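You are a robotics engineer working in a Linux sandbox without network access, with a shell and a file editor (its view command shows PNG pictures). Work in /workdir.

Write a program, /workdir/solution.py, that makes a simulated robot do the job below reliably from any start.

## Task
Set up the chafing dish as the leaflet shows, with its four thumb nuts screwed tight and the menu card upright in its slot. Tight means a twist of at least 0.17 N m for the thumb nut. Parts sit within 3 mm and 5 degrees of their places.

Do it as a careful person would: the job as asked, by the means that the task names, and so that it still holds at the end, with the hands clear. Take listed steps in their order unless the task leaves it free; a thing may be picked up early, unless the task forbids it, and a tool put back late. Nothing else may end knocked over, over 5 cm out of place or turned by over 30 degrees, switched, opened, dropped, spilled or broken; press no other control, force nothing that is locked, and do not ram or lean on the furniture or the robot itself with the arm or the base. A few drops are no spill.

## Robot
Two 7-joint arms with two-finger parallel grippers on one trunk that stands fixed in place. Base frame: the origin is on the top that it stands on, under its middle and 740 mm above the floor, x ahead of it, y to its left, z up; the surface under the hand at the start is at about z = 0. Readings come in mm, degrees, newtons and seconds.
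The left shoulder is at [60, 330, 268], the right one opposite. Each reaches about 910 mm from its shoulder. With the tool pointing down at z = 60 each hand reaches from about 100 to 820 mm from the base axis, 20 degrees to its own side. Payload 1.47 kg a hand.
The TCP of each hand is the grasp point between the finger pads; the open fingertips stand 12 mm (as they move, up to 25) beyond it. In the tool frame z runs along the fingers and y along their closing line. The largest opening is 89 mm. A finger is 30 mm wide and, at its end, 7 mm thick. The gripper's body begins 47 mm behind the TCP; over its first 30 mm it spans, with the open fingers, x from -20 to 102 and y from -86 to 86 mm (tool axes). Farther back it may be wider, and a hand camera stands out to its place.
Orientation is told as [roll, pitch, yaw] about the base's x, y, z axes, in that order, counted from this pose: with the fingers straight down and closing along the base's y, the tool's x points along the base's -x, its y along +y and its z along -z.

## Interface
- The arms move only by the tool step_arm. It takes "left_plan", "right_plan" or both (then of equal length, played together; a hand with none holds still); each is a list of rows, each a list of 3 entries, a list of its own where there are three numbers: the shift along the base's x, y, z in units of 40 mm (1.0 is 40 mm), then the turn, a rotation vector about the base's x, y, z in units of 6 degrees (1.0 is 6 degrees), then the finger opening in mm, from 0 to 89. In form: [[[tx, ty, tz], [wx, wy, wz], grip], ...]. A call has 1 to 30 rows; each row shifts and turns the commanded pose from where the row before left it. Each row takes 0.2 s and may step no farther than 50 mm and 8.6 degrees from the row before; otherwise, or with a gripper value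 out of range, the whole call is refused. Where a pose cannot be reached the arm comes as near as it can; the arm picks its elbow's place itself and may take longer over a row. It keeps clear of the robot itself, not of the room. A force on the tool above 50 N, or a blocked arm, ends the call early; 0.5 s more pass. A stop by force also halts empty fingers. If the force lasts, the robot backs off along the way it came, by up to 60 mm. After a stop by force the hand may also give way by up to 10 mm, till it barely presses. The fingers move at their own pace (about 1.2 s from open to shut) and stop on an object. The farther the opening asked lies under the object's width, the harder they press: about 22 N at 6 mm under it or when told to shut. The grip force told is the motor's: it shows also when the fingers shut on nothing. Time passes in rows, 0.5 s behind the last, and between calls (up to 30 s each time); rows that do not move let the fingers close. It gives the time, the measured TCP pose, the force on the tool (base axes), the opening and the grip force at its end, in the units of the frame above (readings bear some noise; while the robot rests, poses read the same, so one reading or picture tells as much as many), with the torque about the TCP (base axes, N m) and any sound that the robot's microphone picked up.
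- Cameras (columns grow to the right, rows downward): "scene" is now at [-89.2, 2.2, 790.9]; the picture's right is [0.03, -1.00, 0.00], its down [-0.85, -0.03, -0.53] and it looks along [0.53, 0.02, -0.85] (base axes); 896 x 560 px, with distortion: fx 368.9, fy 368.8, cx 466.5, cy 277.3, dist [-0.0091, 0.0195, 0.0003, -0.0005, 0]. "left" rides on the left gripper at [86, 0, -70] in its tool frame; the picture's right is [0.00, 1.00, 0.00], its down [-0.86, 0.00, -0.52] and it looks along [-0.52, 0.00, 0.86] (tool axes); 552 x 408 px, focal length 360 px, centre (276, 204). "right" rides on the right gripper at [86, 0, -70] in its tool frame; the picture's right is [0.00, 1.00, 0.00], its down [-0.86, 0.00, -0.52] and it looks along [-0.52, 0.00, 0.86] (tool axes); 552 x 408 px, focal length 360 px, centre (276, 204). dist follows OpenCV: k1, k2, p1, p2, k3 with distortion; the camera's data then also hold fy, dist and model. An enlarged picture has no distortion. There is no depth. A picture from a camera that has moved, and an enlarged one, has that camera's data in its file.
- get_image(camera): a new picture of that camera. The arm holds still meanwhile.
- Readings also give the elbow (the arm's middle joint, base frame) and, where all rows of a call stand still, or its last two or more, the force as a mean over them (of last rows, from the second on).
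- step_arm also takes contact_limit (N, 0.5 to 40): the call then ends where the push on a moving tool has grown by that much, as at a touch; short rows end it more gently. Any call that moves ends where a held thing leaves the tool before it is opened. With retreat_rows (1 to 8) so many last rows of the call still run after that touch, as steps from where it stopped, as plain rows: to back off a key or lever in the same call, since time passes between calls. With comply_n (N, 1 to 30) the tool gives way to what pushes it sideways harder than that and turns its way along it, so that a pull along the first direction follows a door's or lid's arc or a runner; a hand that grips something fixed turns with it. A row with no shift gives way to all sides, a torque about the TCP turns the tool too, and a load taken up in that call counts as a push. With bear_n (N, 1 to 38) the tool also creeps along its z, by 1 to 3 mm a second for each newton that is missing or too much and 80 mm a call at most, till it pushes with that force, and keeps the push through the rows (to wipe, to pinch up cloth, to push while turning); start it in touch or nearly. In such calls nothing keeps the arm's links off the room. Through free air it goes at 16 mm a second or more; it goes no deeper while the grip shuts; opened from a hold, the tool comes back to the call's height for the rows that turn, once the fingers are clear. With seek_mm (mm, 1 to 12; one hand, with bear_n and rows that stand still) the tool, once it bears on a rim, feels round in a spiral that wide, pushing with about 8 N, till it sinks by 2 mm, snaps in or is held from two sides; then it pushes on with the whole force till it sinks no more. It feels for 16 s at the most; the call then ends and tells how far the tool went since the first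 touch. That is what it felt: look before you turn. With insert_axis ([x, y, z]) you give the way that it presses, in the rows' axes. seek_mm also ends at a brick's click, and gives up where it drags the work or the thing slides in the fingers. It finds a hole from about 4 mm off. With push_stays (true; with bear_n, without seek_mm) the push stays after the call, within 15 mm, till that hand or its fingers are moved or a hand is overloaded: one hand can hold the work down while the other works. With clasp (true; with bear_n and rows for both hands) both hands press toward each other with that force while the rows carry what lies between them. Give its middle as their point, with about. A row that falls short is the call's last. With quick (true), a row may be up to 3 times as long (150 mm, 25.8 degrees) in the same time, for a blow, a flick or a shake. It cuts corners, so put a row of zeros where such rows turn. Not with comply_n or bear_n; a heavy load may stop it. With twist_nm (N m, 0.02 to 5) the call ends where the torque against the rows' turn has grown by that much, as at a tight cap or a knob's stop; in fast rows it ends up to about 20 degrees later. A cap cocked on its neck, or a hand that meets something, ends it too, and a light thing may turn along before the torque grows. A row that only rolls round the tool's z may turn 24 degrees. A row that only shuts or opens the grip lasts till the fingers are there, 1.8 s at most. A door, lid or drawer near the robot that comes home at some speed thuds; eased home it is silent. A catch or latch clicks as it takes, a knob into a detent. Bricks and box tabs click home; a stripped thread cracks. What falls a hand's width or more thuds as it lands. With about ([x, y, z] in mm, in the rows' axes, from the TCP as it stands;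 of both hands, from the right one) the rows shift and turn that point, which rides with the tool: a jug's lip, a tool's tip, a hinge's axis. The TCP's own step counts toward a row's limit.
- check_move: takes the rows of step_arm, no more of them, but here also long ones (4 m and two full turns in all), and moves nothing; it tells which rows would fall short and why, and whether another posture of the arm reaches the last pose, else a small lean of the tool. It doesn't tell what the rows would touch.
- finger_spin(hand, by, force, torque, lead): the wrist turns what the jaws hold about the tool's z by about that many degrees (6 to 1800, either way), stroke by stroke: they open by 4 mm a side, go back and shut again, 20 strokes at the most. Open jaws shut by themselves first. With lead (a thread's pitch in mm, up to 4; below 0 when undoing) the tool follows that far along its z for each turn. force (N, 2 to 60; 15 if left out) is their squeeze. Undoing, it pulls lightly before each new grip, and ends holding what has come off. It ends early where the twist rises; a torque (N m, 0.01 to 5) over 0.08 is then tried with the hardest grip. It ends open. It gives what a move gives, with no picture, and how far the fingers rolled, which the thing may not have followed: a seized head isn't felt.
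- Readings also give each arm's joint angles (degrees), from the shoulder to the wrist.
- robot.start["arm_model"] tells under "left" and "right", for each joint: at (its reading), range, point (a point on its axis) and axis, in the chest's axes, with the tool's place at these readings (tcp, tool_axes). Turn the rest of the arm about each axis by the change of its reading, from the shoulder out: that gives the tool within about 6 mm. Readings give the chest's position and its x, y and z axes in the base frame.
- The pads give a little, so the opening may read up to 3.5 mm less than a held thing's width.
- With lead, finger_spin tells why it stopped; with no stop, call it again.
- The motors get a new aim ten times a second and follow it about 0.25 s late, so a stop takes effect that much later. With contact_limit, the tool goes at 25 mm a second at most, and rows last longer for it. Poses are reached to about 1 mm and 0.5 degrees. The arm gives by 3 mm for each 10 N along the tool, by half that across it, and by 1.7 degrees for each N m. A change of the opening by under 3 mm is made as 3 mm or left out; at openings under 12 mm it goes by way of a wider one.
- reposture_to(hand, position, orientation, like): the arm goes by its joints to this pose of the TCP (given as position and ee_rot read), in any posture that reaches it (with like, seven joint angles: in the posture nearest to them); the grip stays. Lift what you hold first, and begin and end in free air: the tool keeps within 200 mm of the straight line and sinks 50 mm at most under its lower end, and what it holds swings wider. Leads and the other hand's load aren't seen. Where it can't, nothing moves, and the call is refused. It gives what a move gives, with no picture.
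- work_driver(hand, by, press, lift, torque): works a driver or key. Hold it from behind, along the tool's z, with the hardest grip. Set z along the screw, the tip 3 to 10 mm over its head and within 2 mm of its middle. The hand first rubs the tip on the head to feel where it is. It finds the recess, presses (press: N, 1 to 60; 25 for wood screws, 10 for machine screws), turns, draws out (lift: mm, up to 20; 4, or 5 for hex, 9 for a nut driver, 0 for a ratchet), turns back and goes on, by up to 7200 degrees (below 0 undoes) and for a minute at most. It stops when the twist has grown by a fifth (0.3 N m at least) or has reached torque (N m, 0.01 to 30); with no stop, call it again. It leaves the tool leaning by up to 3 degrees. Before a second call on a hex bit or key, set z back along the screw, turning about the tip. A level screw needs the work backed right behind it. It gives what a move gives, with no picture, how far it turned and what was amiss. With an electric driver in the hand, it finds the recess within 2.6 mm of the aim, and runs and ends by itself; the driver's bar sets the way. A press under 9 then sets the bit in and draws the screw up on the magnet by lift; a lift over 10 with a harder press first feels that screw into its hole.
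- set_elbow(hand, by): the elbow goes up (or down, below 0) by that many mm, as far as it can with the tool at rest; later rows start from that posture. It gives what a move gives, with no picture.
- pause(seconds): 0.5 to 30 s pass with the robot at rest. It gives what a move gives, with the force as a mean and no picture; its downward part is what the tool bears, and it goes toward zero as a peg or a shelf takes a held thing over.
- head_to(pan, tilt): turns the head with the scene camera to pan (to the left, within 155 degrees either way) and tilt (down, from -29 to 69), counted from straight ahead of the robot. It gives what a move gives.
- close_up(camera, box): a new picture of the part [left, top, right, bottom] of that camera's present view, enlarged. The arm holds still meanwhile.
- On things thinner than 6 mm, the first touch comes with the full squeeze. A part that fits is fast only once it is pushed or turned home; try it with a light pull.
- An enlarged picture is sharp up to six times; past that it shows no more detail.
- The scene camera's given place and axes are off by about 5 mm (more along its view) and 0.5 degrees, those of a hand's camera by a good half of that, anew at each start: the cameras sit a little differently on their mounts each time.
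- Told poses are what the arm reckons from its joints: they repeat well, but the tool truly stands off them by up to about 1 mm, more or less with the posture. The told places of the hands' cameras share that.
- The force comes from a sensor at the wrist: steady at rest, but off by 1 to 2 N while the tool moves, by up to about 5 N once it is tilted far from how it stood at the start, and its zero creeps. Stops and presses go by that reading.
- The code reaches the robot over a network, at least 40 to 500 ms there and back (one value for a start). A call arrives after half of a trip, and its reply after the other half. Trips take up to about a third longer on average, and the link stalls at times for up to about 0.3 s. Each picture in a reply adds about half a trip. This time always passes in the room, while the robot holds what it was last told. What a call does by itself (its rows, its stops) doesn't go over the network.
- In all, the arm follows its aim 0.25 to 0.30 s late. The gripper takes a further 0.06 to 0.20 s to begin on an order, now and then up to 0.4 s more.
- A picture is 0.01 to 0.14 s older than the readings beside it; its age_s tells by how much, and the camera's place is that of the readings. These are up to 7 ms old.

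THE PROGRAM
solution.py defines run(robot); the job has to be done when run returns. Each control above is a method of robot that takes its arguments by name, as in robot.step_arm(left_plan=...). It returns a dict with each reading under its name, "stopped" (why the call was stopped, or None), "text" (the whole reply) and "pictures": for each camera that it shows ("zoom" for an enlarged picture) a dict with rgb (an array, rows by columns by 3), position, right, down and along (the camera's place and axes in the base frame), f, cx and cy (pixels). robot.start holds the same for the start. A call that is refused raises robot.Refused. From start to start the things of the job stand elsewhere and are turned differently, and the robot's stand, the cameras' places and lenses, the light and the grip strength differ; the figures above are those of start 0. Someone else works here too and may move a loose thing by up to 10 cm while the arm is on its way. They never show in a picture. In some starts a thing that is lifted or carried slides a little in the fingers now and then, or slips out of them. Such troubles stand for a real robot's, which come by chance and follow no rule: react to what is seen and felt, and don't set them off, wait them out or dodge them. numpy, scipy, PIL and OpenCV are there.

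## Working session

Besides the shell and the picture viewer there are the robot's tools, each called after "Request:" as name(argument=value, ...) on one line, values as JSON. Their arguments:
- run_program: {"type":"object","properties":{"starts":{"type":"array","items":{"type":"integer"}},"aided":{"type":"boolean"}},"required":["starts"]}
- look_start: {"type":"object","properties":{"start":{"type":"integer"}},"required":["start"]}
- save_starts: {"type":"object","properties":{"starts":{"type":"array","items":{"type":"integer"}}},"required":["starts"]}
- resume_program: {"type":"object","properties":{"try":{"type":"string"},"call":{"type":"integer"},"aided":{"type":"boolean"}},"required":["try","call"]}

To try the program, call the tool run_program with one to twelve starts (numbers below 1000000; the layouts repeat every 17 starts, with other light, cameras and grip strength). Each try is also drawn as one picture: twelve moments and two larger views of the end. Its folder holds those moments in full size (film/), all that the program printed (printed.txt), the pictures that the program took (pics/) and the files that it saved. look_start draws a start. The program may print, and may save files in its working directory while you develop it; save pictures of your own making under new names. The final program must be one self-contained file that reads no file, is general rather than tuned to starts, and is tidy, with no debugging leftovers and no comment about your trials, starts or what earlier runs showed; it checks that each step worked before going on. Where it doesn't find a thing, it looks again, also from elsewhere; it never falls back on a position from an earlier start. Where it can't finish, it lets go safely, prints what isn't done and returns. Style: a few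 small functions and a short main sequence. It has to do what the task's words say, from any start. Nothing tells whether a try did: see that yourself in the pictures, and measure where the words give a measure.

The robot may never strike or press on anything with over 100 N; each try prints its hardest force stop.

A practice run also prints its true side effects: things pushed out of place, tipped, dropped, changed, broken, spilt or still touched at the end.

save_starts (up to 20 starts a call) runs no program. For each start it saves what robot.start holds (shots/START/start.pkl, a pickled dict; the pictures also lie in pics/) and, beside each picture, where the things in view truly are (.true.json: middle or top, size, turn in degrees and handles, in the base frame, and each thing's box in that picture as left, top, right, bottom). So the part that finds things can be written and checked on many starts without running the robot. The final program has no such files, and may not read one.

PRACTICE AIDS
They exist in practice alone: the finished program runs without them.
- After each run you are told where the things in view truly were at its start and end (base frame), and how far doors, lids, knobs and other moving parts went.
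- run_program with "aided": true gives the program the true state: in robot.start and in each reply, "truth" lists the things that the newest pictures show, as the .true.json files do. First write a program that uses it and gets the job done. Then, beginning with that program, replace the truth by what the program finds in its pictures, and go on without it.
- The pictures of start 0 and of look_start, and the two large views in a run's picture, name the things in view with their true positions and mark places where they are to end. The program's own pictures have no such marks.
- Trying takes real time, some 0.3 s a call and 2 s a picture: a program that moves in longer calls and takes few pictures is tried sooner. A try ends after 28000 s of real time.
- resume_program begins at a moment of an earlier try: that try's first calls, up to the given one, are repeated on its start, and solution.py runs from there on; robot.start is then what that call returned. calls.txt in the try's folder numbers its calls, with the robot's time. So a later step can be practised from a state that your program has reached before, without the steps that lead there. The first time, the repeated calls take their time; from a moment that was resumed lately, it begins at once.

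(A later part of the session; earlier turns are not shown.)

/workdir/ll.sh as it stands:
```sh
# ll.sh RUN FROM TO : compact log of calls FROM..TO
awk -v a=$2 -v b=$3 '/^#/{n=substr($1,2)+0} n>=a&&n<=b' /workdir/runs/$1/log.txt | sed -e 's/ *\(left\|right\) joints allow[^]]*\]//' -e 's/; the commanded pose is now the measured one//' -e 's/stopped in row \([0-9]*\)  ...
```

```bash
cd /workdir && cat src/g_handling.py
```

```text
# ---------------------------------------------------------------- taking and setting down

RISE = 100
PRESS = {"insert_axis": [0, 0, -1]}
ASIDE = ((0, 0), (0, 0), (1.2, 0.5), (-1.2, -0.5), (-0.5, 1.2), (0.5, -1.2))


@dataclass
class Seat:
    """Where a part belongs on its base, and how deep it goes in."""
    kind: Kind
    base: Part
    local: np.ndarray
    depth: float
    slack: float                                    # a touch higher than this over the seat is on its rim

    @property
    def pose(self):
        return self.base.pose @ self.local

    @property
    def rise(self):
        return self.depth + headroom(self.kind)


@dataclass
class Plan:
    cost: float
    arm: Arm
    part: Part
    hold: Hold
    joints: np.ndarray


def headroom(kind):
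    """How high over a surface a part is brought before it is lowered."""
    return max(60, kind.droop + 25)


def blindness(T):
    """A cost for tool poses in which the hand's camera looks too far off the plumb line to see what is under it."""
    return max(0, 130 - lean(T @ CAMERA)) * 0.6


def swing(part, goal):
    """A cost for turning a large part on its way to `goal`."""
    return norm(turn_between(part.pose, goal)) * part.kind.size / 1000


def plan_move(cell, parts, goal, rise, holds=None, turning=True):
    """The easiest way to take one of these parts that also serves to set it down at `goal`; None if there is none."""
    kind, best, known = parts[0].kind, None, {}
    rooms = {(arm, held): arm.room(but=parts * held) for arm in cell.arms for held in (False, True)}

    def access(arm, T, gap, height, held):
        key = arm, gap, (T.round(2) + 0.0).tobytes()
        if key not in known:
            known[key] = arm.access(T, gap, height, rooms[arm, held])
        return known[key]

    for hold, arm, part in product(sorted(holds or kind.holds, key=attrgetter("cost")), cell.arms, parts):
        if best and hold.cost >= best.cost:
            break
        take = access(arm, part.pose @ hold.grasp, hold.width + 14, RISE, False)
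        for end in [goal @ pose(yaw=yaw) for yaw in turns_of(kind) if take and (turning or not yaw)]:
            put = access(arm, end @ hold.grasp, hold.width + 9, rise, True)
            if put:
                cost = hold.cost + take.cost + put.cost + abs(take.joints - put.joints).max() / 40 + swing(part, end)
                cost += sum(blindness(T @ hold.grasp) for T in (part.pose, end))
                if not best or cost < best.cost:
                    best = Plan(cost, arm, part, hold, take.joints)
    return best


def glide(arm, T, **options):
    stopped = arm.slide(T, **options)
    if stopped:
        raise Trouble(f"the {arm.name} hand was stopped: {stopped}")


def settle(arm, goal, slack):
    """Takes the load to pose `goal`, within `slack` if it can; the last small steps are halved, as they overshoot."""
    glide(arm, goal @ inv(arm.carried), contact_limit=8)
    for _ in range(7):
        miss, turn = goal[:3, 3] - arm.load.pose[:3, 3], turn_between(arm.load.pose, goal)
        turn *= abs(turn) > 110 * slack / max(arm.load.kind.size, 80)
        if norm(miss[:2]) < slack and not turn.any():
            break
        middle = pose(*arm.load.pose[:3, 3])
        glide(arm, middle @ from_twist(0.55 * np.r_[miss[:2], 0, turn]) @ inv(middle) @ arm.tool)


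def finger_axes(arm):
    """Upright axes at the pads, with y along the closing line."""
    line = arm.tool[:3, 1]
    ahead = np.cross(line, [0, 0, 1]) / norm(line[:2])
    return from_axes(ahead, line, np.cross(ahead, line), apply(arm.tool, [0, 0, 12]))


def aligned(cell, picture):
    """The picture, with its camera's place corrected so that it shows the stand where that is known to be."""
    stand = cell.group(cell.tray)
    fit(stand, [picture], FIXED, None, cell.solids(but=stand), 3, [3, 3, 4, 0.2, 0.2, 0.2])
    return picture


def check_load(arm, more=()):
    """Sees whether the part still lies in the fingers as it did, and if not, how it lies now."""
    cell, part, axes = arm.cell, arm.load, finger_axes(arm)
    pictures = [arm.look(part.corners)] + [aligned(cell, picture) for picture in (cell.look(part.corners), *more)]
    solids, small = cell.solids(but=[part]), part.kind.size < 100
    best = fit([part], pictures, np.full(6, 0.1), solids=solids, reach=2)
    best.quality += 0.1 * small
    slips = (product((0, 10, 20, 30, 40), [0], (0, -12, 12)) if small
             else product([0], (0, -6, 6, -12, 12, -18, 18, -24, 24), (0, -7, 7, -16, 16)))
    slips = [axes @ pose(0, 0, -sunk, 0, pitch, roll) @ inv(axes) for sunk, roll, pitch in slips]
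    for starts, enough in ((slips[:1], 1), (slips[1:], 0.72)):
        best = best_fit(best, [part], starts, enough, pictures, [1.5, 0.3, 5, 3, 6, 2], axes, solids, 8)
    if not is_sure(part.kind, best, 0.9):
        raise Trouble(f"it can't be seen how the {part.kind.name} lies in the fingers")
    part.pose = best.move @ part.pose
    arm.carried = inv(arm.tool) @ part.pose


def is_gone(cell, parts):
    """Whether the head has a view of where these parts should be, and doesn't see them there."""
    seen = fit(parts, [cell.look(parts[0].corners)], NEAR, None, cell.solids(but=parts), 3)
    return seen.count > 40 and not is_sure(parts[0].kind, seen, 0.75)


def approach(plan):
    """Brings the open fingers down round the part, following it by eye."""
    cell, arm, part, hold, large = plan.arm.cell, plan.arm, plan.part, plan.hold, plan.part.kind.size > 200
    tips = apply(part.pose @ hold.grasp, oblong(30, 0, fingertip(hold.width)))
    height = min(part.corners[:, 2].max() - tips[:, 2].min() + 10, RISE - 20)
    if large and not refit(cell, [part], [overlook(arm, part)], reach=12):
        raise missing(part)
    arm.travel(plan.joints)
    arm.stay(gap=max(hold.width + 30, 70))
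    for reach in (3, 3, 3) if large else (12, 5, 5, 5):
        if not refit(cell, [part], [arm.look(part.corners)], reach=reach) and (not large or is_gone(cell, [part])):
            break
        target = backed(part.pose @ hold.grasp, height)
        if distance(arm.tool, target) < 3:
            return glide(arm, part.pose @ hold.grasp, contact_limit=6)
        glide(arm, target, gap=hold.width + 14, contact_limit=10 if lean(part.pose) > 1 else None)
    raise missing(part)


def lift(arm):
    """Lifts the load straight up till it is free of what is round it."""
    (middle, half), room = arm.load.kind.box, arm.room()
    if arm.load.kind is LEG and 5 < lean(arm.load.pose) < 40:
        glide(arm, shifted(arm.tool, *20 * arm.load.pose[:3, 2]), pace=8, contact_limit=15)
    points = points_in([(arm.load.pose @ pose(*middle), half)])
    height = next((z for z in range(35, 150, 15) if room.clearance(points + [0, 0, z]) > 12), 150)
    glide(arm, shifted(arm.tool, z=height + arm.load.kind.droop), pace=12, contact_limit=30)


def pick(plan):
    arm, part = plan.arm, plan.part
    plan.hold.cost += 12
    approach(plan)
    if part.kind is PAN:                            # its handle is low: the pads need all of it
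        arm.slide(arm.tool @ pose(z=5), gap=12, pace=1.5, contact_limit=3)
    arm.stay(gap=0)
    arm.width = plan.hold.width
    spread = [2, 2, 0.01, 0.5, 0.05, 2] if lean(part.pose) < 1 else [2, 2, 1, 3, 1, 3]
    seen = refit(arm.cell, [part], [arm.look(part.corners)], spread, finger_axes(arm), 4)
    if not seen or abs(arm.read("finger_gap") - arm.width) > 2.5:
        raise missing(part)
    plan.hold.cost -= 12
    arm.load, arm.carried, part.base = part, inv(arm.tool) @ part.pose, None
    lift(arm)


def reared(arm, T):
    """The posture that holds the load at pose T with its free end up, which eases the grip; None if there is none."""
    room, grip = arm.room(), pose(*(T @ inv(arm.carried))[:3, 3])
    axis = np.cross(T[:3, 3] - grip[:3, 3], [0, 0, 1])
    for angle in (65, 50, 35):
        turn = grip @ from_twist(np.r_[0, 0, 0, angle * axis / norm(axis)]) @ inv(grip)
        way = arm.access(shifted(turn @ T @ inv(arm.carried), z=25), arm.width, 0, room)
        if way:
            return way.joints


def way_over(arm, goal, rise):
    """The handiest of the load's like turns for coming down to `goal`, and the posture for it; None if there is none."""
    room, ways = arm.room(), []
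    for turn in turns_of(arm.load.kind):
        end = goal @ pose(yaw=turn)
        way = arm.access(end @ inv(arm.carried), arm.width + 5, rise, room, -1.2)
        if way:
            ways.append((way.cost + abs(way.joints - arm.joints).max() / 40 + swing(arm.load, end), turn, way.joints))
    return min(ways, key=itemgetter(0))[1:] if ways else None


def carry(arm, goal, rise):
    """Takes the load to `rise` over `goal`; tells by which turn it will sit there."""
    way = way_over(arm, goal, rise)
    if not way:
        raise Trouble(f"the {arm.load.kind.name} can't be set down as it is held")
    turn, joints = way
    if arm.load.kind is FRAME and norm((arm.load.pose - goal)[:2, 3]) > 100:
        level = goal[2, 3] + rise
        for via in [reared(arm, levelled(T, level)) for T in (arm.load.pose, goal @ pose(yaw=turn))]:
            if via is not None:
                arm.travel(via)
    arm.travel(joints)
    return turn


def sight(arm, picture, level):
    """Corrects the place of the stand by how the picture shows its parts up to about this level."""
    cell, stand = arm.cell, arm.cell.group(arm.cell.tray)
    low = [part for part in stand if part.pose[2, 3] < level + 50]
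    if arm.load:
        picture.fingers += [(frame, half + 2) for frame, half in arm.load.solids]
    found = refit(cell, low, [picture], STILL, reach=2.5) or refit(cell, low, [picture], NEAR)
    if found:
        move_all([part for part in stand if part not in low], found.move)
    elif is_gone(cell, stand):
        raise missing(cell.tray)
    cell.tray.lost = False


def hover(arm, seat, aside):
    """Brings the load, by eye, to just over its seat; the other hand looks at the frame's far end."""
    turn = carry(arm, seat.pose, seat.rise)
    for height, slack in ((18, 2), (5, 0.4)):
        if seat.kind.droop and arm.read("finger_gap") > arm.width + 3.5:
            set_down(arm, [])
            raise Trouble(f"the {seat.kind.name} has prised the fingers apart and needs a new grip")
        far_end = 2 * arm.load.middle - finger_axes(arm)[:3, 3]
        more = hand_views(arm.cell, far_end, 240) if seat.kind is FRAME and slack < 1 else ()
        sight(arm, arm.look(), seat.pose[2, 3])
        check_load(arm, more)
        settle(arm, shifted(seat.pose @ pose(yaw=turn), *aside, seat.depth + height), slack)


def lower(arm, level, limit=6):
    """Lowers the load till it touches; tells how far over `level` it then is."""
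    arm.slide(shifted(arm.tool, z=level - 6 - arm.load.pose[2, 3]), pace=3, contact_limit=limit)
    return arm.load.pose[2, 3] - level


def insert(arm, seat):
    """Lowers the load into its seat, feeling for the way in if it lands on the rim."""
    level = seat.pose[2, 3]
    if lower(arm, level) > seat.slack and lower(arm, level) > seat.slack:
        arm.stay(10, bear_n=8, seek_mm=3, **PRESS)
        if lower(arm, level) > seat.slack:
            raise Trouble(f"the {seat.kind.name} doesn't go in")


def withdraw(arm):
    """Opens the fingers and draws them back."""
    arm.load = None
    arm.stay(gap=max(arm.opening, arm.read("finger_gap") + 9))
    glide(arm, backed(arm.tool, 25), pace=8)
    glide(arm, shifted(arm.tool, z=RISE - 25), gap=max(arm.opening, 50))


def still_holds(arm):
    """After a mishap: lets the fingers shut, and tells whether the load is still between them."""
    part, arm.load = arm.load, None
    arm.stay(6)
    if arm.read("finger_gap") > 2:
        arm.load, arm.width = part, min(arm.width, float(arm.read("finger_gap")))
    else:
        part.pose, part.lost = levelled(part.pose), True
    return arm.load is not None


def deliver(arm, seat, enter=insert):
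    """Brings the load into its seat, trying afresh if it slides or lands on the rim."""
    cell = arm.cell
    for aside in ASIDE:
        if not way_over(arm, seat.pose, seat.rise):
            break
        try:
            hover(arm, seat, aside)
            return enter(arm, seat)
        except Trouble as trouble:
            if not (arm.load and still_holds(arm)):
                raise
            print(f"Trying again: {trouble}")
        glide(arm, shifted(arm.tool, z=max(10, seat.pose[2, 3] + seat.rise - arm.load.pose[2, 3])), pace=8)
        if cell.tray.lost:
            relocate(cell, cell.tray, [arm.look(), cell.look(area_corners(around(cell.tray.middle, 240)))])
    raise Trouble(f"the {seat.kind.name} can't be brought into its seat")


def free_spots(cell, part, turn=EYE):
    """Poses, nearest first, at which the part has room on the table where something as large has stood."""
    room = Room(FURNITURE[1:] + cell.solids(but=[part]))
    turned = Part(part.kind, turn @ pose(*-part.kind.box[0]))
    for spot in sorted(cell.spots, key=lambda spot: norm(spot.middle - part.middle)):
        placed = turned.moved(shifted(spot.pose, z=-turned.corners[:, 2].min()))
        if spot.kind.size >= part.kind.size and room.clearance(points_in(placed.solids)) > 10:
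            yield placed.pose


def set_down(arm, goals):
    """Puts the load on the table at the first of the poses that the arm can reach, or else on what is under it."""
    part, goal = arm.load, next((T for T in goals if way_over(arm, T, headroom(arm.load.kind))), None)
    if goal is not None:
        carry(arm, goal, headroom(part.kind))
    lower(arm, -30)
    withdraw(arm)
    part.lost = True


def clear_hands(cell):
    """Frees the hands of what they hold and takes them away from things."""
    for arm in cell.arms:
        if arm.load and still_holds(arm):
            set_down(arm, free_spots(cell, arm.load))
        if arm.room().clearance(*placed_balls(arm.side, arm.joints, hand_balls(arm.opening))) < 20:
            withdraw(arm)
        arm.park()


def bother(cell, part, seat):
    """The cost of the easiest way to bring the part to its seat."""
    plan = plan_move(cell, [part], seat.pose, seat.rise)
    return plan.cost if plan else 999


def drag(plan, goal):
    """Slides a part to `goal` without lifting it."""
    arm, part = plan.arm, plan.part
    approach(plan)
    arm.stay(gap=0)
    part.lost, carried = True, inv(arm.tool) @ part.pose
    carried[1, 3] -= (carried @ plan.hold.grasp)[1, 3]
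    arm.slide(goal @ inv(carried), pace=4, contact_limit=25)
    part.pose = levelled(arm.tool @ carried, goal[2, 3])
    withdraw(arm)


def on_table(cell, part):
    """Whether the part is within the ground between the robot and where things first stood."""
    ground = np.vstack([spot.corners for spot in cell.spots + [cell.tray]] + [oblong(200, 800, 0, 100)])
    ground = cv2.convexHull(ground[:, :2].astype("f"))
    return all(cv2.pointPolygonTest(ground, corner, True) > -25 for corner in part.corners[:, :2].tolist())


def ease(cell, part, shifts, cost):
    """Slides a part by that one of the shifts which lessens cost() most; tells whether any was worth it."""
    start, others, ways = part.pose, cell.solids(but=[part]), []
    worth = cost() - 12
    for x, y in shifts if worth > 25 else ():
        moved = [part.moved(pose(k * x, k * y)) for k in (0.5, 1)]
        if all(gap_between(one.solids, others) > 4 and on_table(cell, one) for one in moved):
            part.pose = goal = moved[-1].pose
            price, part.pose = cost() + np.hypot(x, y) / 20, start
            ways += [(price, goal)] * int(price < worth)
    plans = ((price, plan_move(cell, [part], goal, RISE, part.kind.drags, False), goal) for price, goal in ways)
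    best = min(((price + plan.cost / 2, plan, goal) for price, plan, goal in plans if plan), key=itemgetter(0), default=None)
    if best:
        drag(*best[1:])
        part.lost = not refit(cell, [part], [overlook(best[1].arm, part)], reach=12)
    return best is not None


def relay(cell, part, seat):
    """Takes a part that lies awkwardly to a pose on the table that is better for it; tells whether there was one."""
    rooms = [(arm, arm.room()) for arm in cell.arms]
    holds = [hold for hold in part.kind.holds
             if any(arm.access(part.pose @ hold.grasp, hold.width + 14, RISE, room) for arm, room in rooms)]
    turns = [EYE] + [pose(yaw=yaw, pitch=90) for yaw in range(0, 360, 45) if part.kind.topples > 90]
    for goal in [T for turn in turns for T in list(free_spots(cell, part, turn))[:3]] if holds else ():
        plan = plan_move(cell, [part], goal, headroom(part.kind), holds)
        if plan and plan_move(cell, [Part(part.kind, goal)], seat.pose, seat.rise):
            pick(plan)
            set_down(plan.arm, [goal])
            return True
    return False
```

```bash
cd /workdir && cat src/h_steps.py src/i_job.py
```

```text
# ---------------------------------------------------------------- the steps

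TIGHT = 0.27
LOOSE_FITS = (PAN, DISH, LID)                       # their seats don't centre them
SLOT = pose(0, -102, 12)
SHIFTS = [point[:2] for far in (30, 50, 70) for point in circle(far, 0)[::3]]


def loose_parts(cell, kind):
    return [part for part in cell.of(kind) if part.root is not cell.tray]


def fetch(cell, seat):
    """Takes up a part for the seat, one that has fallen on other things first; tells which arm has it."""
    complete(cell, [seat.kind])
    for part in loose_parts(cell, seat.kind):
        if part.kind.size > 200 and part.pose[2, 3] < 1 and ease(cell, part, SHIFTS, lambda: bother(cell, part, seat)):
            review(cell)
    for _ in range(3):
        loose = loose_parts(cell, seat.kind)
        astray = [part for part in loose if not part.base and (part.pose[2, 3] > 1 or lean(part.pose) > 1)]
        for parts in filter(None, [[part] for part in astray] + [[part for part in loose if part not in astray]]):
            plan = plan_move(cell, parts, seat.pose, seat.rise)
            if plan:
                pick(plan)
                return plan.arm
            if relay(cell, parts[0], seat):
                review(cell)
                break
        else:
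            break
    raise Trouble(f"no {seat.kind.name} can be brought to its place")


def lies_in(part, seat, slack, tilt=4, high=3):
    """Whether the part lies in the seat, within `slack` sideways, `tilt` and `high` up or down."""
    miss = inv(nearest_like(part.kind, seat.pose, part.pose)) @ part.pose
    return (norm(miss[:2, 3]) < slack and abs(miss[2, 3]) < high and lean(miss) < tilt
            and abs(heading(miss[:3, 0])) < tilt + 6)


def note_seated(part, seat):
    """Notes the part as seated; one that fits loosely is taken to be halfway to where it was seen."""
    goal = nearest_like(part.kind, seat.pose, part.pose)
    part.pose = levelled((goal + part.pose) / 2, goal[2, 3]) if part.kind in LOOSE_FITS else goal
    part.base, part.lost = seat.base, False


def inspect(arm, seat, part):
    """Sees that the part has gone into its seat, and just where it sits."""
    cell, part.pose, part.base = arm.cell, nearest_like(part.kind, seat.pose, part.pose), None
    picture = overlook(arm, part) if part.kind.size > 100 else arm.look()
    sight(arm, picture, seat.pose[2, 3])
    found = refit(cell, [part], [picture, aligned(cell, cell.look(part.corners))], [2, 2, 0.5, 0.3, 0.3, 2])
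    if not (found and lies_in(part, seat, 6) and (found.quality > 0.6 or part.kind in (CAN, LEG, NUT))):
        raise missing(part)


def centre(cell, seat, part):
    """Slides a part that fits loosely to the middle of its seat, if it isn't near enough to it."""
    while part.nudges < 5 and not lies_in(part, seat, 1.4 + 0.25 * part.nudges):
        part.nudges += 1
        goal = levelled(nearest_like(part.kind, seat.pose, part.pose), part.pose[2, 3])
        plan = plan_move(cell, [part], goal, RISE, part.kind.drags, False)
        if plan:
            cell.park(but=plan.arm)
            drag(plan, goal)
            inspect(plan.arm, seat, part)


def put_part(cell, seat):
    part = next((part for part in loose_parts(cell, seat.kind) if lies_in(part, seat, 6, 2.5)), None)
    if not part:
        arm = fetch(cell, seat)
        part = arm.load
        deliver(arm, seat)
        part.lost = True
        withdraw(arm)
        inspect(arm, seat, part)
    if part.kind in LOOSE_FITS:
        centre(cell, seat, part)
    note_seated(part, seat)


def spin_tight(arm, seat):
    """Spins the nut between the fingers down its stud till it is tight."""
    upright = from_above(0, 0, 5, 0, 24.5)[4].grasp
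    for _ in range(6):
        reply = arm.order("finger_spin", hand=arm.name, by=1080, force=15, torque=TIGHT, lead=1)
        arm.opening = float(arm.read("finger_gap"))
        if "torque asked" in (reply["stopped"] or ""):
            return
        level = max(arm.tool[2, 3], (seat.pose @ upright)[2, 3])
        glide(arm, pose(*seat.pose[:2, 3], level, heading(-arm.tool[:3, 0])) @ DOWN)
    raise Trouble("the thumb nut doesn't get tight")


def put_nut(cell, seat):
    start = Seat(NUT, seat.base, seat.local @ pose(z=5), 4, 2.5)
    nut, arm = next((nut for nut in loose_parts(cell, NUT) if lies_in(nut, start, 8, 10, 8)), None), None
    if not nut:
        arm = fetch(cell, start)
        nut = arm.load
        deliver(arm, start)
        arm.load, nut.lost = None, True
        if lean(arm.tool @ DOWN) > 3:
            withdraw(arm)
            arm.park()
            arm = None
    if not arm:
        nut.pose = levelled(start.pose, np.clip(nut.pose[2, 3], seat.pose[2, 3], start.pose[2, 3]))
        plan = plan_move(cell, [nut], nut.pose, RISE, [hold for hold in NUT.holds if lean(hold.grasp @ DOWN) < 1], False)
        if not plan:
            raise Trouble("the thumb nut can't be reached from straight above")
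        approach(plan)
        arm = plan.arm
    spin_tight(arm, seat)
    withdraw(arm)
    inspect(arm, seat, nut)
    note_seated(nut, seat)


def beside_slot(cell, y, z, gap):
    """Brings a hand to the slot's side of the stand, the fingers' narrow sides at y and their tips at z on the tray."""
    ways = []
    for arm, tilt in product(cell.arms, (0, 8, -8)):
        local = pose(0, y, z, 90, tilt) @ DOWN @ pose(x=15.5, z=-fingertip(gap))
        way = arm.access(cell.tray.pose @ local, gap, 60, arm.room())
        if way:
            ways.append((way.cost + abs(tilt) + 10 * arm.parked, arm, local, way.joints))
    if not ways:
        raise Trouble("the slot's side of the stand can't be reached")
    _, arm, local, joints = min(ways, key=itemgetter(0))
    cell.park(but=arm)
    arm.travel(joints)
    arm.stay(gap=gap)
    sight(arm, arm.look(), 0)
    glide(arm, cell.tray.pose @ local, contact_limit=4)
    return arm


def along_tray(arm, x=0, y=0, z=0):
    return shifted(arm.tool, *arm.cell.tray.pose[:3, :3] @ [x, y, z])


def leaning_seat(cell):
    """The cost and the seat of wedging the card in its slot, leaning out for the hand to clear the frame."""
    ways = []
    for angle in (15, 17, 19):
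        sunk = (4.8 - 4 * np.cos(np.radians(angle))) / np.sin(np.radians(angle))
        local = SLOT @ pose(y=-2.4, z=12, roll=angle) @ pose(y=2, z=-sunk)
        seat = Seat(CARD, cell.tray, shifted(local, y=0.7), sunk, 1)
        ways.append((bother(cell, cell.of(CARD)[0], seat) + angle, seat))
    return min(ways, key=itemgetter(0))


def set_tray(cell):
    """Draws the empty tray nearer by its rings if its slot would be hard to reach with the frame on."""
    def cost():
        cell.parts.append(Part(FRAME, cell.tray.pose @ pose(z=112)))
        price = leaning_seat(cell)[0]
        cell.parts.pop()
        return price

    if cost() > 70:
        ease(cell, cell.tray, [38 * cell.tray.pose[:2, 1]], cost)


def wedge(arm, seat):
    """Lowers the leaning card into the slot's mouth."""
    if lower(arm, seat.pose[2, 3], 3) > seat.slack:
        arm.slide(along_tray(arm, y=-2), pace=0.5, bear_n=3, **PRESS)


def stand_up(arm):
    """Pushes the leaning card upright and then down; tells whether it has gone to the slot's bottom."""
    arm.slide(along_tray(arm, y=21), pace=1.5, contact_limit=3)
    for y, z in ((-5, 0), (0, 25), (18, 0)):
        glide(arm, along_tray(arm, 0, y, z))
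    arm.slide(along_tray(arm, z=-22), pace=2, contact_limit=4)
    return arm.tool[2, 3] - fingertip(arm.opening) < 70


def jog(arm):
    """Nudges the card, which stands between the open fingers, off either end of its slot."""
    ends = [along_tray(arm, x) for x in (-11.5, 11.5, 0)]
    for T in ends:
        arm.slide(T, pace=1.5, contact_limit=2)


def put_card(cell, seat):
    """Leans the card into the slot's mouth, as the frame leaves the hand no room over it, then pushes it upright."""
    card = cell.of(CARD)[0]
    if not lies_in(card, seat, 15, 30, 15):
        leaning = leaning_seat(cell)[1]
        arm = fetch(cell, leaning)
        deliver(arm, leaning, wedge)
        card.lost = True
        withdraw(arm)
    if not lies_in(card, seat, 3, 4, 2):
        arm = beside_slot(cell, -126, 60, 20)
        card.pose, card.lost = seat.pose, True
        if not stand_up(arm):
            withdraw(arm)
            arm = beside_slot(cell, -99, 31, 89)
            jog(arm)
        withdraw(arm)
        inspect(arm, seat, card)
    note_seated(card, seat)


# ---------------------------------------------------------------- the job

def steps(cell):
    """The seats of each of the leaflet's steps, in its order."""
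    tray, frame, pan = cell.tray, cell.of(FRAME)[0], cell.of(PAN)[0]
    yield [Seat(CAN, tray, pose(x, 0, 12), 12, 6) for x in (-55, 55)]
    yield [Seat(LEG, tray, pose(x, y, 12), 22, 5) for x, y in SOCKETS]
    yield [Seat(FRAME, tray, pose(z=112), 21, 7)]
    yield [Seat(NUT, frame, pose(x, y, 12), 9, 7.5) for x, y in SOCKETS]
    yield [Seat(PAN, frame, pose(z=-31), 43, 12)]
    yield [Seat(DISH, pan, pose(x, 0, 4), 66, 11) for x in (-53, 53)]
    yield [Seat(LID, pan, inv(pan.pose) @ dish.pose @ pose(z=56.5), 8, 3.5) for dish in cell.of(DISH)]
    yield [Seat(CARD, tray, SLOT, 12, 2)]


def open_seats(cell):
    """The seats that are not yet filled, in the leaflet's order and the farthest first."""
    for seats in steps(cell):
        for seat in sorted(seats, key=lambda seat: -norm(seat.pose[:2, 3])):
            if not any(part.base is seat.base and distance(part.pose, seat.pose) < 10 for part in cell.of(seat.kind)):
                yield seat


def persist(cell, step, *arguments):
    """Does a step, starting afresh after each mishap; tells whether it got done."""
    for _ in range(7):
        try:
            clear_hands(cell)
            review(cell)
            step(cell, *arguments)
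            return True
        except Trouble as trouble:
            print(f"Trying again: {trouble}")
    return False


def fill(cell, seat):
    if not persist(cell, {NUT: put_nut, CARD: put_card}.get(seat.kind, put_part), seat):
        raise Trouble(f"the {seat.kind.name} doesn't get into its place")


def run(robot):
    cell = Cell(robot)
    try:
        get_ready(cell)
        persist(cell, set_tray)
        while seat := next(open_seats(cell), None):
            fill(cell, seat)
    except Trouble as trouble:
        print(f"Giving up: {trouble}")
        left = [seat.kind for seat in open_seats(cell)] if cell.spots else [CAN, LEG, FRAME, NUT, PAN, DISH, LID, CARD]
        print("Not in place:", ", ".join(kind.name for kind in left))
    with suppress(Trouble):
        clear_hands(cell)
```

```bash
cd /workdir && W=185 sh ll.sh 031_start104 530 640 | cut -c1-185
```

```text
#530 r=4x[ 0. 0. 75. 0. 0. 0.] g50  -> t1026.2 [527.6 -155.8 279.9] [-0.4 -0.3 -164.7] F [-0.2 1.2 -0.9] gap 49.6 0.0
#531 rep right [19 -8 0 116 4 56 -12]  -> t1027.9 [531.5 -154.2 315.9] [0.3 16.1 -149.7] F [-0.3 0.8 -0.6] gap 49.6 0.0
#532 pic right
 fit burner tray 11 OK q0.57 n520 (491.0 -119.1 0.0|0.0 -0.0 135.1) d [-0.06 0. -0. ] [ 0. -0. 0.02] err[-0.3 -0.3 0. ] yaw0.1 tilt0
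#533 pic scene
 fit dish lid 1 OK q0.75 n178 (527.9 -155.1 141.0|-0.0 -0.1 -44.7) d [-0.2 0.61 -0.46] [-0.09 -0.02 -0.14] err[-0.1 -0.1 -0.5] yaw0.3 tilt0
== DONE dish lid call 533 t 1027.9
#534 rep right [26 -16 -45 105 -11 85 0]  -> t1032.7 [442.5 -522.2 370.4] [-0.2 1.4 162.8] F [-0.4 0.9 -0.6] gap 49.6 0.0
#535 pic scene
== PLAN dish lid right 16 (0.0 0.0 38.9|0.0 0.0 180.0) [71. 33. 0. 86. -0. 61. 15.] 1.1
#536 rep right [71 33 0 86 0 61 15] REFUSED it found no way there; nothing moved
== PRINT Trying again: reposture_to was refused: it found no way there; nothing moved
#537 pic scene
== PLAN dish lid right 16 (0.0 0.0 38.9|0.0 0.0 165.0) [71. 33. 0. 86. -0. 61. 30.] 1.1
#538 rep right [71 33 0 86 0 61 30]  -> t1039.4 [261.4 256.6 138.6] [-0.1 0.0 -139.5] F [0.1 0.7 -0.2] gap 49.6 0.0
#539 r=1x[0 0 0 0 0 0] g70  -> t1041.8 [260.6 255.2 138.8] [0.0 -0.1 -139.4] F [-0.2 1.0 -0.7] gap 69.8 0.0
#540 pic right
 fit dish lid 1 OK q0.88 n92 (263.5 255.0 -0.0|-0.0 -0.0 55.4) d [ 2.58 0.24 -0. ] [ 0. -0. -0.27] err[ 0.5 -0. -0.5] yaw0.4 tilt0
#541 r=4x[ 2.9 -0.2 -72.9 0.1 -0.1 -0.2] g38  -> t1044.5 [264.4 253.9 65.4] [0.0 -0.2 -139.4] F [-0.3 1.1 -0.4] gap 37.5 0.0
#542 pic right
 fit dish lid 1 OK q0.88 n79 (263.2 254.7 -0.0|-0.0 -0.0 55.3) d [-0.3 -0.24 -0. ] [ 0. -0. -0.01] err[ 0.2 -0.3 -0.5] yaw0.3 tilt0
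#543 r=2x[ -1.2 0.8 -26.5 0.1 -0.2 -0.3] g38 contact_limit=6  -> t1047.4 [262.4 255.3 39.5] [0.0 0.5 -139.9] F [-0.3 1.0 -0.6] gap 37.5 0.1
#544 r=1x[0 0 0 0 0 0] g0  -> t1049.2 [262.4 255.3 39.7] [0.0 0.5 -139.9] F [-0.3 0.7 -0.4] gap 23.6 27.9
#545 pic right
 fit dish lid 1 OK q0.88 n69 (262.6 254.7 -0.0|-0.0 0.0 55.8) d [-0.59 0. 0. ] [-0.02 -0.02 0.48] err[-0.4 -0.3 -0.5] yaw0.8 tilt0
#546 r=3x[ 0. 0. 35. 0. 0. 0.] g0 contact_limit=30  -> t1052.4 [262.1 254.9 75.4] [0.0 0.5 -139.9] F [-0.3 1.3 -1.7] gap 23.6 28.0
#547 rep right [51 17 1 102 0 61 -28]  -> t1054.8 [401.1 99.2 189.9] [0.2 0.2 -100.1] F [-0.4 0.9 -1.7] gap 23.6 28.4
#548 rep right [32 -5 0 115 1 69 -88]  -> t1057.3 [441.7 -89.0 268.8] [0.0 0.3 -60.5] F [-0.1 1.1 -1.6] gap 23.6 27.7
#549 rep right [32 -2 0 115 1 66 -88]  -> t1058.6 [452.8 -81.5 249.8] [0.1 0.3 -60.5] F [0.1 1.0 -1.8] gap 23.6 27.3
#550 pic right
 fit burner tray 12 OK q0.75 n173 (491.5 -120.2 0.0|0.0 -0.0 135.1) d [ 0.54 -1.07 0. ] [ 0. 0. -0.] err[ 0.3 -1.4 0. ] yaw0.1 tilt0
#551 pic right
#552 pic scene
 load dish lid OK q0.71 n69 q0.81 n55 (453.9 -82.7 207.3|0.3 0.8 134.6) d [ 0.4 -1.2 -2.8] [-0.7 -0.2 -0.6] err[ 1.8 -0.5 -2.2] yaw-0.4 tilt0 vs1
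#553 r=2x[ -0. -0.7 -39.8 0.8 0.4 0.7] g0 contact_limit=8  -> t1063.9 [452.3 -83.3 209.2] [0.0 1.5 -60.0] F [-0.2 0.9 -1.6] gap 23.6 27.1
#554 pic right
 fit burner tray 12 OK q0.51 n119 (492.0 -120.0 0.0|0.0 -0.0 135.0) d [0.48 0.19 0. ] [ 0. 0. -0.17] err[ 0.8 -1.3 0. ] yaw-0.0 tilt0
#555 pic right
#556 pic scene
 load dish lid OK q0.79 n69 q0.76 n51 (452.3 -82.3 170.3|-0.6 -0.8 135.1) d [-0.6 1.5 3.7] [ 0.8 -0.2 -0. ] err[ 0.3 -0.5 0.8] yaw0.1 tilt1 vs1
#557 r=1x[ 1.8 0.4 -15.8 -1. -0.1 0. ] g0 contact_limit=8  -> t1068.2 [454.2 -81.8 193.6] [-0.5 0.6 -59.5] F [-0.5 0.9 -1.7] gap 23.6 27.4
#558 r=1x[-0. -0.6 0. 0. 0. -0.3] g0  -> t1069.5 [454.4 -83.3 193.5] [-0.4 0.6 -60.1] F [-0.5 0.9 -1.8] gap 23.6 27.6
#559 r=1x[-0.2 0.2 0. 0. 0. 0. ] g0  -> t1070.7 [454.3 -83.1 193.4] [-0.5 0.6 -60.0] F [-0.4 0.8 -1.8] gap 23.6 27.3
#560 r=7x[ 0. 0. -19. 0. 0. 0.] g0 contact_limit=6  -> t1073.2 [454.7 -82.4 181.6] [-0.2 0.6 -60.0] F [-0.7 0.5 -0.1] gap 23.6 27.8 STOP7 touch; the commanded pose now lies on the row's
#561 r=1x[0 0 0 0 0 0] g33  -> t1074.8 [453.9 -82.5 181.7] [-0.2 0.6 -60.0] F [-0.3 0.8 -0.5] gap 32.5 0.1
#562 r=4x[ 0.1 0. 25. 0. 0. 0. ] g33  -> t1076.6 [454.1 -82.7 206.4] [-0.2 0.6 -60.0] F [-0.3 1.1 -0.7] gap 32.5 0.0
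#563 r=4x[ 0. 0. 75. 0. 0. 0.] g50  -> t1078.5 [454.1 -82.7 281.8] [-0.1 0.6 -60.0] F [-0.3 1.7 -0.6] gap 49.6 0.2
#564 rep right [25 -2 0 106 16 78 -99]  -> t1080.2 [451.7 -79.8 316.1] [0.0 16.0 -60.0] F [-0.4 0.9 -0.4] gap 49.6 0.0
#565 pic right
 fit burner tray 12 OK q0.62 n403 (492.6 -119.2 0.0|0.0 -0.0 135.1) d [ 0.66 0.81 -0. ] [-0. 0. 0.11] err[ 1.4 -0.4 0. ] yaw0.1 tilt0
#566 pic scene
 fit dish lid 1 OK q0.75 n182 (454.8 -82.6 141.2|-0.2 -0.1 135.2) d [ 0.66 -0.02 -0.3 ] [ 0.2 -0.06 0.1 ] err[ 0.8 -0.6 -0.3] yaw0.2 tilt0
== DONE dish lid call 566 t 1080.2
#567 rep right [26 -16 -45 105 -11 85 0]  -> t1085.4 [441.1 -523.9 370.3] [-0.2 1.4 162.7] F [-0.1 0.9 -0.5] gap 49.6 0.0
== SAVED card at call 567
#568 pic scene
== PLAN menu card right 33 (2.0 0.0 73.1|0.0 12.0 0.0) [ 44. 40. 0. 70. -13. 70. 87.] 0.3
== PLAN menu card left 17 (0.0 0.0 70.6|0.0 0.0 0.0) [ 25. 19. 0. 101. -0. 60. -14.] 0.1
== PLAN menu card left 12 (0.0 0.0 67.6|0.0 0.0 0.0) [ 25. 20. 0. 101. 0. 59. -14.] 0.2
== PLAN menu card left 12 (0.0 0.0 67.6|0.0 0.0 0.0) [ 25. 20. 0. 101. 0. 59. -14.] 0.2
#569 rep left [25 20 0 101 0 59 -14]  -> t1089.8 [565.8 96.1 172.4] [-0.1 0.0 141.1] F [0.0 -0.4 -0.1] gap 49.9 0.1
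#570 l=1x[0 0 0 0 0 0] g70  -> t1092.2 [565.6 95.1 172.4] [-0.1 -0.1 141.1] F [0.0 -0.2 0.0] gap 70.1 0.1
#571 pic left
 fit menu card 1 OK q0.74 n50 (573.7 82.1 5.0|0.0 -0.0 140.6) d [ 8.03 -12.58 0. ] [-0. 0. -0.7] err[ 5.7 -15.9 0.5] yaw-0.4 tilt9
#572 l=4x[ 8.1 -13. -77.8 -0.1 -0. -0.5] g18  -> t1095.1 [573.4 81.7 94.2] [0.1 0.0 140.8] F [-0.1 0.1 0.0] gap 18.0 0.0
#573 pic left
 fit menu card 1 OK q0.64 n61 (582.9 74.1 5.0|0.0 -0.0 140.7) d [ 9.16 -8.01 0. ] [ 0. -0. 0.16] err[ 14.9 -23.9 0.5] yaw-0.3 tilt9
#574 l=1x[ 9.5 -7.6 0.4 0.1 -0.1 -0.1] g18  -> t1097.3 [582.9 73.9 94.9] [0.2 0.0 140.8] F [0.0 0.1 -0.2] gap 18.0 0.1
#575 pic left
 fit menu card 1 OK q0.53 n72 (585.4 72.0 5.0|0.0 -0.0 140.7) d [ 2.52 -2.12 0. ] [ 0. -0. -0.01] err[ 17.4 -26. 0.5] yaw-0.3 tilt9
#576 l=1x[ 2.5 -1.9 -0.3 0.2 -0.1 -0.1] g18  -> t1099.4 [585.6 72.1 94.4] [-0.1 0.3 140.5] F [-0.4 0.2 0.5] gap 18.0 0.0
#577 pic left
 fit menu card 1 OK q0.53 n72 (586.0 71.5 5.0|0.0 -0.0 140.7) d [ 0.59 -0.53 0. ] [ 0. -0. 0.02] err[ 18. -26.5 0.5] yaw-0.3 tilt9
#578 l=2x[ 0.4 -0.6 -21.8 0.1 0.3 0.2] g18 contact_limit=6  -> t1102.1 [586.8 72.5 85.2] [0.1 0.0 140.6] F [-0.5 0.2 1.0] gap 18.0 0.1 STOP2 touch; the commanded pose now lies on the ro
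== PRINT Trying again: the left hand was stopped: STOP2 touch; the commanded pose now lies on the row's line as far along as the tool got
#579 l=1x[0 0 0 0 0 0] g27  -> t1103.6 [585.4 72.5 85.0] [0.1 0.0 140.6] F [0.2 -0.2 0.2] gap 27.3 0.1
#580 l=4x[ 0. 0. 25. 0. 0. 0.] g27  -> t1105.4 [586.0 72.7 110.2] [0.1 0.0 140.6] F [-0.1 -0.2 0.1] gap 27.3 0.1
#581 l=4x[ 0. 0. 75. 0. 0. 0.] g50  -> t1107.2 [585.5 72.2 185.3] [0.1 0.0 140.6] F [-0.1 0.3 -0.1] gap 49.9 0.0
#582 rep left [26 -16 -45 105 -11 85 0]  -> t1110.1 [442.3 522.3 370.2] [0.2 1.5 -162.9] F [0.5 -0.5 0.1] gap 49.9 0.1
#583 pic scene
== PLAN menu card right 33 (2.0 0.0 73.1|0.0 12.0 0.0) [ 41. 40. 0. 70. -13. 69. 85.] 0.3
== PLAN menu card left 17 (0.0 0.0 70.6|0.0 0.0 0.0) [ 26. 25. 0. 93. 0. 62. -13.] 0.1
== PLAN menu card left 12 (2.0 0.0 70.1|0.0 12.0 0.0) [ 25. 17. 0. 108. 4. 44. -17.] 0.2
== PLAN menu card left 12 (2.0 0.0 70.1|0.0 12.0 0.0) [ 25. 17. 0. 108. 4. 44. -17.] 0.2
#584 rep left [25 17 0 108 4 44 -17]  -> t1114.5 [585.3 73.8 175.5] [0.1 12.0 140.8] F [0.1 -0.2 -0.1] gap 49.9 0.1
#585 l=1x[0 0 0 0 0 0] g70  -> t1117.1 [584.0 72.5 175.4] [0.0 12.0 140.8] F [0.0 0.1 -0.5] gap 70.1 0.0
#586 pic left
 fit menu card 1 OK q0.48 n63 (577.5 78.5 5.0|0.0 -0.0 140.0) d [-8.44 6.98 0. ] [-0. -0. -0.74] err[ 8.5 -19.5 -0.5] yaw-1.0 tilt9
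#587 l=4x[ -8. 7.2 -78.3 -0. 0. -0.8] g18  -> t1119.9 [576.7 80.3 96.9] [0.1 12.0 140.0] F [0.0 0.0 0.3] gap 18.0 0.0
#588 pic left
 fit menu card 1 OK q0.55 n72 (578.7 77.5 5.0|0.0 -0.0 140.7) d [ 1.15 -1. 0. ] [ 0. -0. 0.76] err[ 9.7 -20.5 -0.5] yaw-0.3 tilt9
#589 l=2x[ 0.5 -1.6 -21.8 0.1 -0.1 0.8] g18 contact_limit=6  -> t1122.7 [577.1 78.8 87.8] [0.0 12.1 140.3] F [-0.5 -0.1 1.2] gap 18.0 0.0 STOP2 touch; the commanded pose now lies on the
== PRINT Trying again: the left hand was stopped: STOP2 touch; the commanded pose now lies on the row's line as far along as the tool got
#590 l=1x[0 0 0 0 0 0] g27  -> t1124.3 [576.6 79.2 88.3] [-0.1 12.1 140.3] F [-0.8 0.1 2.2] gap 26.7 0.0
#591 l=4x[-0. -0. 25. 0. 0. 0.] g27  -> t1126.1 [576.5 79.7 112.2] [0.0 12.1 140.3] F [-0.2 -0.3 -0.4] gap 27.3 0.1
#592 l=4x[ 0. 0. 75. 0. 0. 0.] g50  -> t1127.9 [576.7 79.6 187.1] [0.0 12.1 140.3] F [0.2 0.3 -0.8] gap 49.9 0.0
#593 rep left [26 -16 -45 105 -11 85 0]  -> t1130.8 [441.9 522.1 370.5] [0.4 1.4 -163.1] F [-0.2 0.1 0.0] gap 49.9 0.1
#594 pic scene
#595 pic scene
 fit rack 2 OK q0.68 n150 (640.6 35.4 -0.0|-0.0 0.0 141.6) d [ 0.81 0.13 -0. ] [ 0. -0. 0.3] 
#596 pic scene
== PLAN menu card right 33 (2.0 0.0 73.1|0.0 12.0 0.0) [ 42. 39. 0. 71. -13. 69. 86.] 0.2
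== PLAN menu card left 17 (0.0 0.0 70.6|0.0 0.0 0.0) [ 26. 23. 0. 95. -0. 62. -13.] 0.1
== PLAN menu card left 12 (0.0 0.0 70.6|0.0 0.0 0.0) [ 26. 23. 0. 95. -0. 62. -13.] 0.2
== PLAN menu card left 12 (0.0 0.0 70.6|0.0 0.0 0.0) [ 26. 23. 0. 95. -0. 62. -13.] 0.2
#597 rep left [26 23 0 95 0 62 -13]  -> t1136.2 [578.5 75.9 174.0] [0.1 -0.3 141.0] F [-0.1 0.1 0.1] gap 49.9 0.0
#598 l=1x[0 0 0 0 0 0] g70  -> t1138.7 [579.7 77.4 175.7] [0.2 0.0 141.1] F [0.0 -0.4 0.4] gap 70.1 0.0
#599 pic left
 fit menu card 1 OK q0.62 n62 (582.6 80.5 5.0|-0.0 0.0 141.1) d [3.35 3.26 0. ] [0. 0. 0.08] err[ 17.6 -13.5 -0.5] yaw0.1 tilt9
#600 l=5x[ 2.9 3.1 -81.1 0.2 -0.1 0. ] g18  -> t1141.7 [582.6 80.2 94.9] [-0.1 0.1 141.1] F [0.0 -0.3 0.4] gap 17.1 0.1
#601 pic left
 fit menu card 1 OK q0.55 n72 (582.8 80.6 5.0|-0.0 0.0 141.6) d [0.2 0.07 0. ] [0. 0. 0.45] err[ 17.8 -13.4 -0.5] yaw0.6 tilt9
#602 l=1x[ 0.2 0.4 -19.3 -0. 0.1 0.5] g18 contact_limit=6  -> t1144.3 [582.1 80.3 75.1] [-0.1 0.1 141.6] F [0.2 -0.3 0.5] gap 17.1 0.1
#603 l=1x[0 0 0 0 0 0] g0  -> t1146.2 [582.2 80.3 75.4] [-0.1 0.1 141.6] F [0.2 -0.2 0.4] gap 4.0 25.4
#604 pic left
 fit menu card 1 OK q0.52 n72 (584.3 78.4 5.0|0.0 -0.0 141.6) d [ 1.44 -2.22 -0. ] [-0. 0. 0.05] err[ 19.3 -15.6 -0.5] yaw-0.4 tilt0
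#605 l=3x[ 0. 0. 35. 0. 0. 0.] g0 contact_limit=30  -> t1149.4 [582.4 80.6 110.4] [-0.1 0.1 141.6] F [-0.1 -0.3 -0.7] gap 4.0 25.9
#606 rep left [25 25 1 100 -1 56 -12]  -> t1150.8 [577.0 82.3 135.9] [-0.1 0.1 141.6] F [0.1 -0.1 -0.3] gap 4.0 25.3
#607 rep left [27 42 0 71 19 74 -24]  -> t1152.5 [593.0 -15.6 147.6] [19.2 0.2 135.1] F [0.5 -0.6 -0.1] gap 4.0 25.9
#608 pic left
 fit burner tray 7 OK q0.82 n36 (491.9 -120.2 0.0|0.0 -0.0 134.8) d [-0.72 -0.96 0. ] [ 0. -0. -0.25] err[ 0.7 -1.4 0. ] yaw-0.2 tilt0
#609 pic left
#610 pic scene
 load menu card OK q0.84 n67 q0.32 n38 (581.1 -39.7 73.6|18.9 4.4 136.5) d [ 2.6 -5.5 -7.6] [-2.7 -3.4 1.4] err[ 17.7 -21.9 -7.4] yaw1.5 tilt19 vs19
#611 l=2x[-12.9 -13.6 -30.5 3. 3.3 -1.6] g0 contact_limit=8  -> t1157.9 [579.2 -28.7 117.3] [19.1 -4.1 133.6] F [0.8 -0.7 0.0] gap 4.0 25.7
#612 pic left
 fit burner tray 7 OK q0.65 n48 (491.6 -119.8 0.0|0.0 -0.0 134.8) d [-0.36 0.41 0. ] [ 0. -0. -0.05] err[ 0.4 -1. 0. ] yaw-0.2 tilt0
#613 pic left
#614 pic scene
 load menu card OK q0.72 n69 q0.81 n24 (546.8 -34.7 31.0|17.5 -15.5 131.2) d [-16.1 13.7 -11.8] [12.2 9.8 -3.9] err[ 4.6 -14.5 -21.7] yaw-2.8 tilt20 vs23
#615 l=6x[ 0.8 6.3 -0.6 -12.3 -9.5 3.8] g0 contact_limit=8  -> t1162.9 [579.8 -21.8 116.4] [21.2 11.2 137.3] F [0.5 -0.8 -0.1] gap 4.0 26.1
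#616 l=1x[ 0.2 -0.4 0. 0. 0. 0. ] g0  -> t1164.3 [580.7 -22.6 117.3] [21.2 11.2 137.2] F [1.0 -0.6 0.0] gap 4.0 25.2
#617 l=1x[-0.3 -0. 0. 0. 0. 0. ] g0  -> t1165.6 [579.9 -22.6 117.0] [21.2 11.2 137.2] F [0.7 -0.8 -0.5] gap 4.0 25.2
#618 l=5x[ 0. 0. -14.4 0. 0. 0. ] g0 contact_limit=3  -> t1167.6 [580.5 -22.8 102.2] [21.2 11.2 137.2] F [0.5 -0.5 -0.3] gap 4.0 26.0
#619 l=1x[0 0 0 0 0 0] g13  -> t1169.2 [580.5 -22.7 102.5] [21.2 11.2 137.2] F [0.6 -0.5 0.1] gap 12.7 0.1
#620 l=4x[ 6.5 6. 23.4 0. 0. 0. ] g13  -> t1171.1 [586.9 -16.1 125.8] [21.1 11.2 137.2] F [0.4 -0.9 0.4] gap 12.7 0.1
#621 l=4x[ 0. 0. 75. 0. 0. 0.] g50  -> t1172.9 [586.8 -16.0 200.5] [21.1 11.2 137.2] F [0.6 -0.5 -0.2] gap 49.9 0.0
#622 rep left [33 37 0 79 0 64 78]  -> t1176.3 [592.1 -20.1 145.4] [-0.1 0.2 -135.2] F [0.4 -0.3 0.0] gap 49.9 0.0
#623 l=1x[0 0 0 0 0 0] g20  -> t1177.9 [591.9 -20.3 145.3] [-0.1 0.1 -135.3] F [0.3 -0.1 0.1] gap 20.1 0.1
#624 pic left
 fit burner tray 7 OK q0.69 n124 (491.6 -119.3 0.0|0.0 -0.0 134.8) d [ 0.04 0.47 -0. ] [0. 0. 0.] err[ 0.4 -0.6 0. ] yaw-0.2 tilt0
#625 l=4x[ 0.1 0.7 -60.3 -0.1 0. 0.1] g20 contact_limit=4  -> t1182.1 [591.4 -19.7 84.6] [0.2 -0.2 -135.3] F [0.2 -0.4 0.1] gap 20.1 0.0
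#626 l=14x[-14.9 -14.8 0. 0. 0. 0. ] g20 contact_limit=3  -> t1186.0 [576.3 -35.3 85.1] [0.2 -0.2 -135.3] F [0.3 -0.2 0.0] gap 20.1 0.1
#627 l=1x[ 3.5 3.5 -0. 0. 0. 0. ] g20  -> t1187.2 [580.2 -31.5 85.0] [0.2 -0.2 -135.3] F [-0.1 0.2 0.2] gap 20.1 0.0
#628 l=2x[ 0. -0. 25. 0. 0. 0.] g20  -> t1188.8 [579.8 -31.0 110.3] [0.2 -0.2 -135.3] F [0.3 -0.6 0.3] gap 20.1 0.1
#629 l=1x[-12.8 -12.7 0. 0. 0. 0. ] g20  -> t1189.9 [567.6 -43.3 109.6] [0.2 -0.2 -135.2] F [-0.3 0.1 0.1] gap 20.1 0.1
#630 l=11x[ -0. 0. -22. 0. 0. 0.] g20 contact_limit=4  -> t1193.1 [566.9 -44.1 87.5] [0.2 -0.2 -135.3] F [0.3 0.1 0.4] gap 20.1 0.0
#631 l=1x[0 0 0 0 0 0] g29  -> t1195.0 [566.9 -44.1 87.7] [0.2 -0.2 -135.3] F [0.2 0.0 0.4] gap 28.8 0.1
#632 l=4x[-0.1 0.1 25. 0. 0. 0. ] g29  -> t1196.8 [567.2 -44.0 112.6] [0.2 -0.2 -135.3] F [0.1 -0.2 -0.6] gap 28.8 0.2
#633 l=4x[ 0. 0. 75. 0. 0. 0.] g50  -> t1198.7 [566.8 -43.4 187.0] [0.1 -0.2 -135.3] F [0.0 -0.3 -0.3] gap 49.9 0.0
#634 pic left
 fit burner tray 7 OK q0.68 n116 (491.2 -119.5 0.0|0.0 -0.0 134.8) d [-0.35 -0.23 -0. ] [-0. -0. 0.01] err[ 0.1 -0.8 0. ] yaw-0.2 tilt0
#635 pic scene
 fit menu card 1 FAIL q0.11 n72 (567.3 -43.4 11.9|0.0 -0.0 135.5) d [ 3.32 4.04 -0.12] [-0. 0.01 0.75] err[ -3.7 -38.4 31.4] yaw-0.5 tilt103
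== PRINT Trying again: the menu card is not where it should be
#636 rep left [26 -16 -45 105 -11 85 0]  -> t1204.1 [442.1 522.6 370.1] [0.2 1.5 -162.9] F [0.0 -0.3 0.2] gap 49.9 0.1
#637 pic scene
== PLACES menu card lost [564. -47. 39.] [[617 56 10]] truth [((571.0 -5.0 8.0) 136.0 103)]
#638 pic scene
#639 rep left [21 34 0 79 17 70 -105]  -> t1209.9 [615.0 52.1 174.2] [-0.1 15.9 59.9] F [0.6 -0.4 0.1] gap 49.9 0.0
#640 pic left
```

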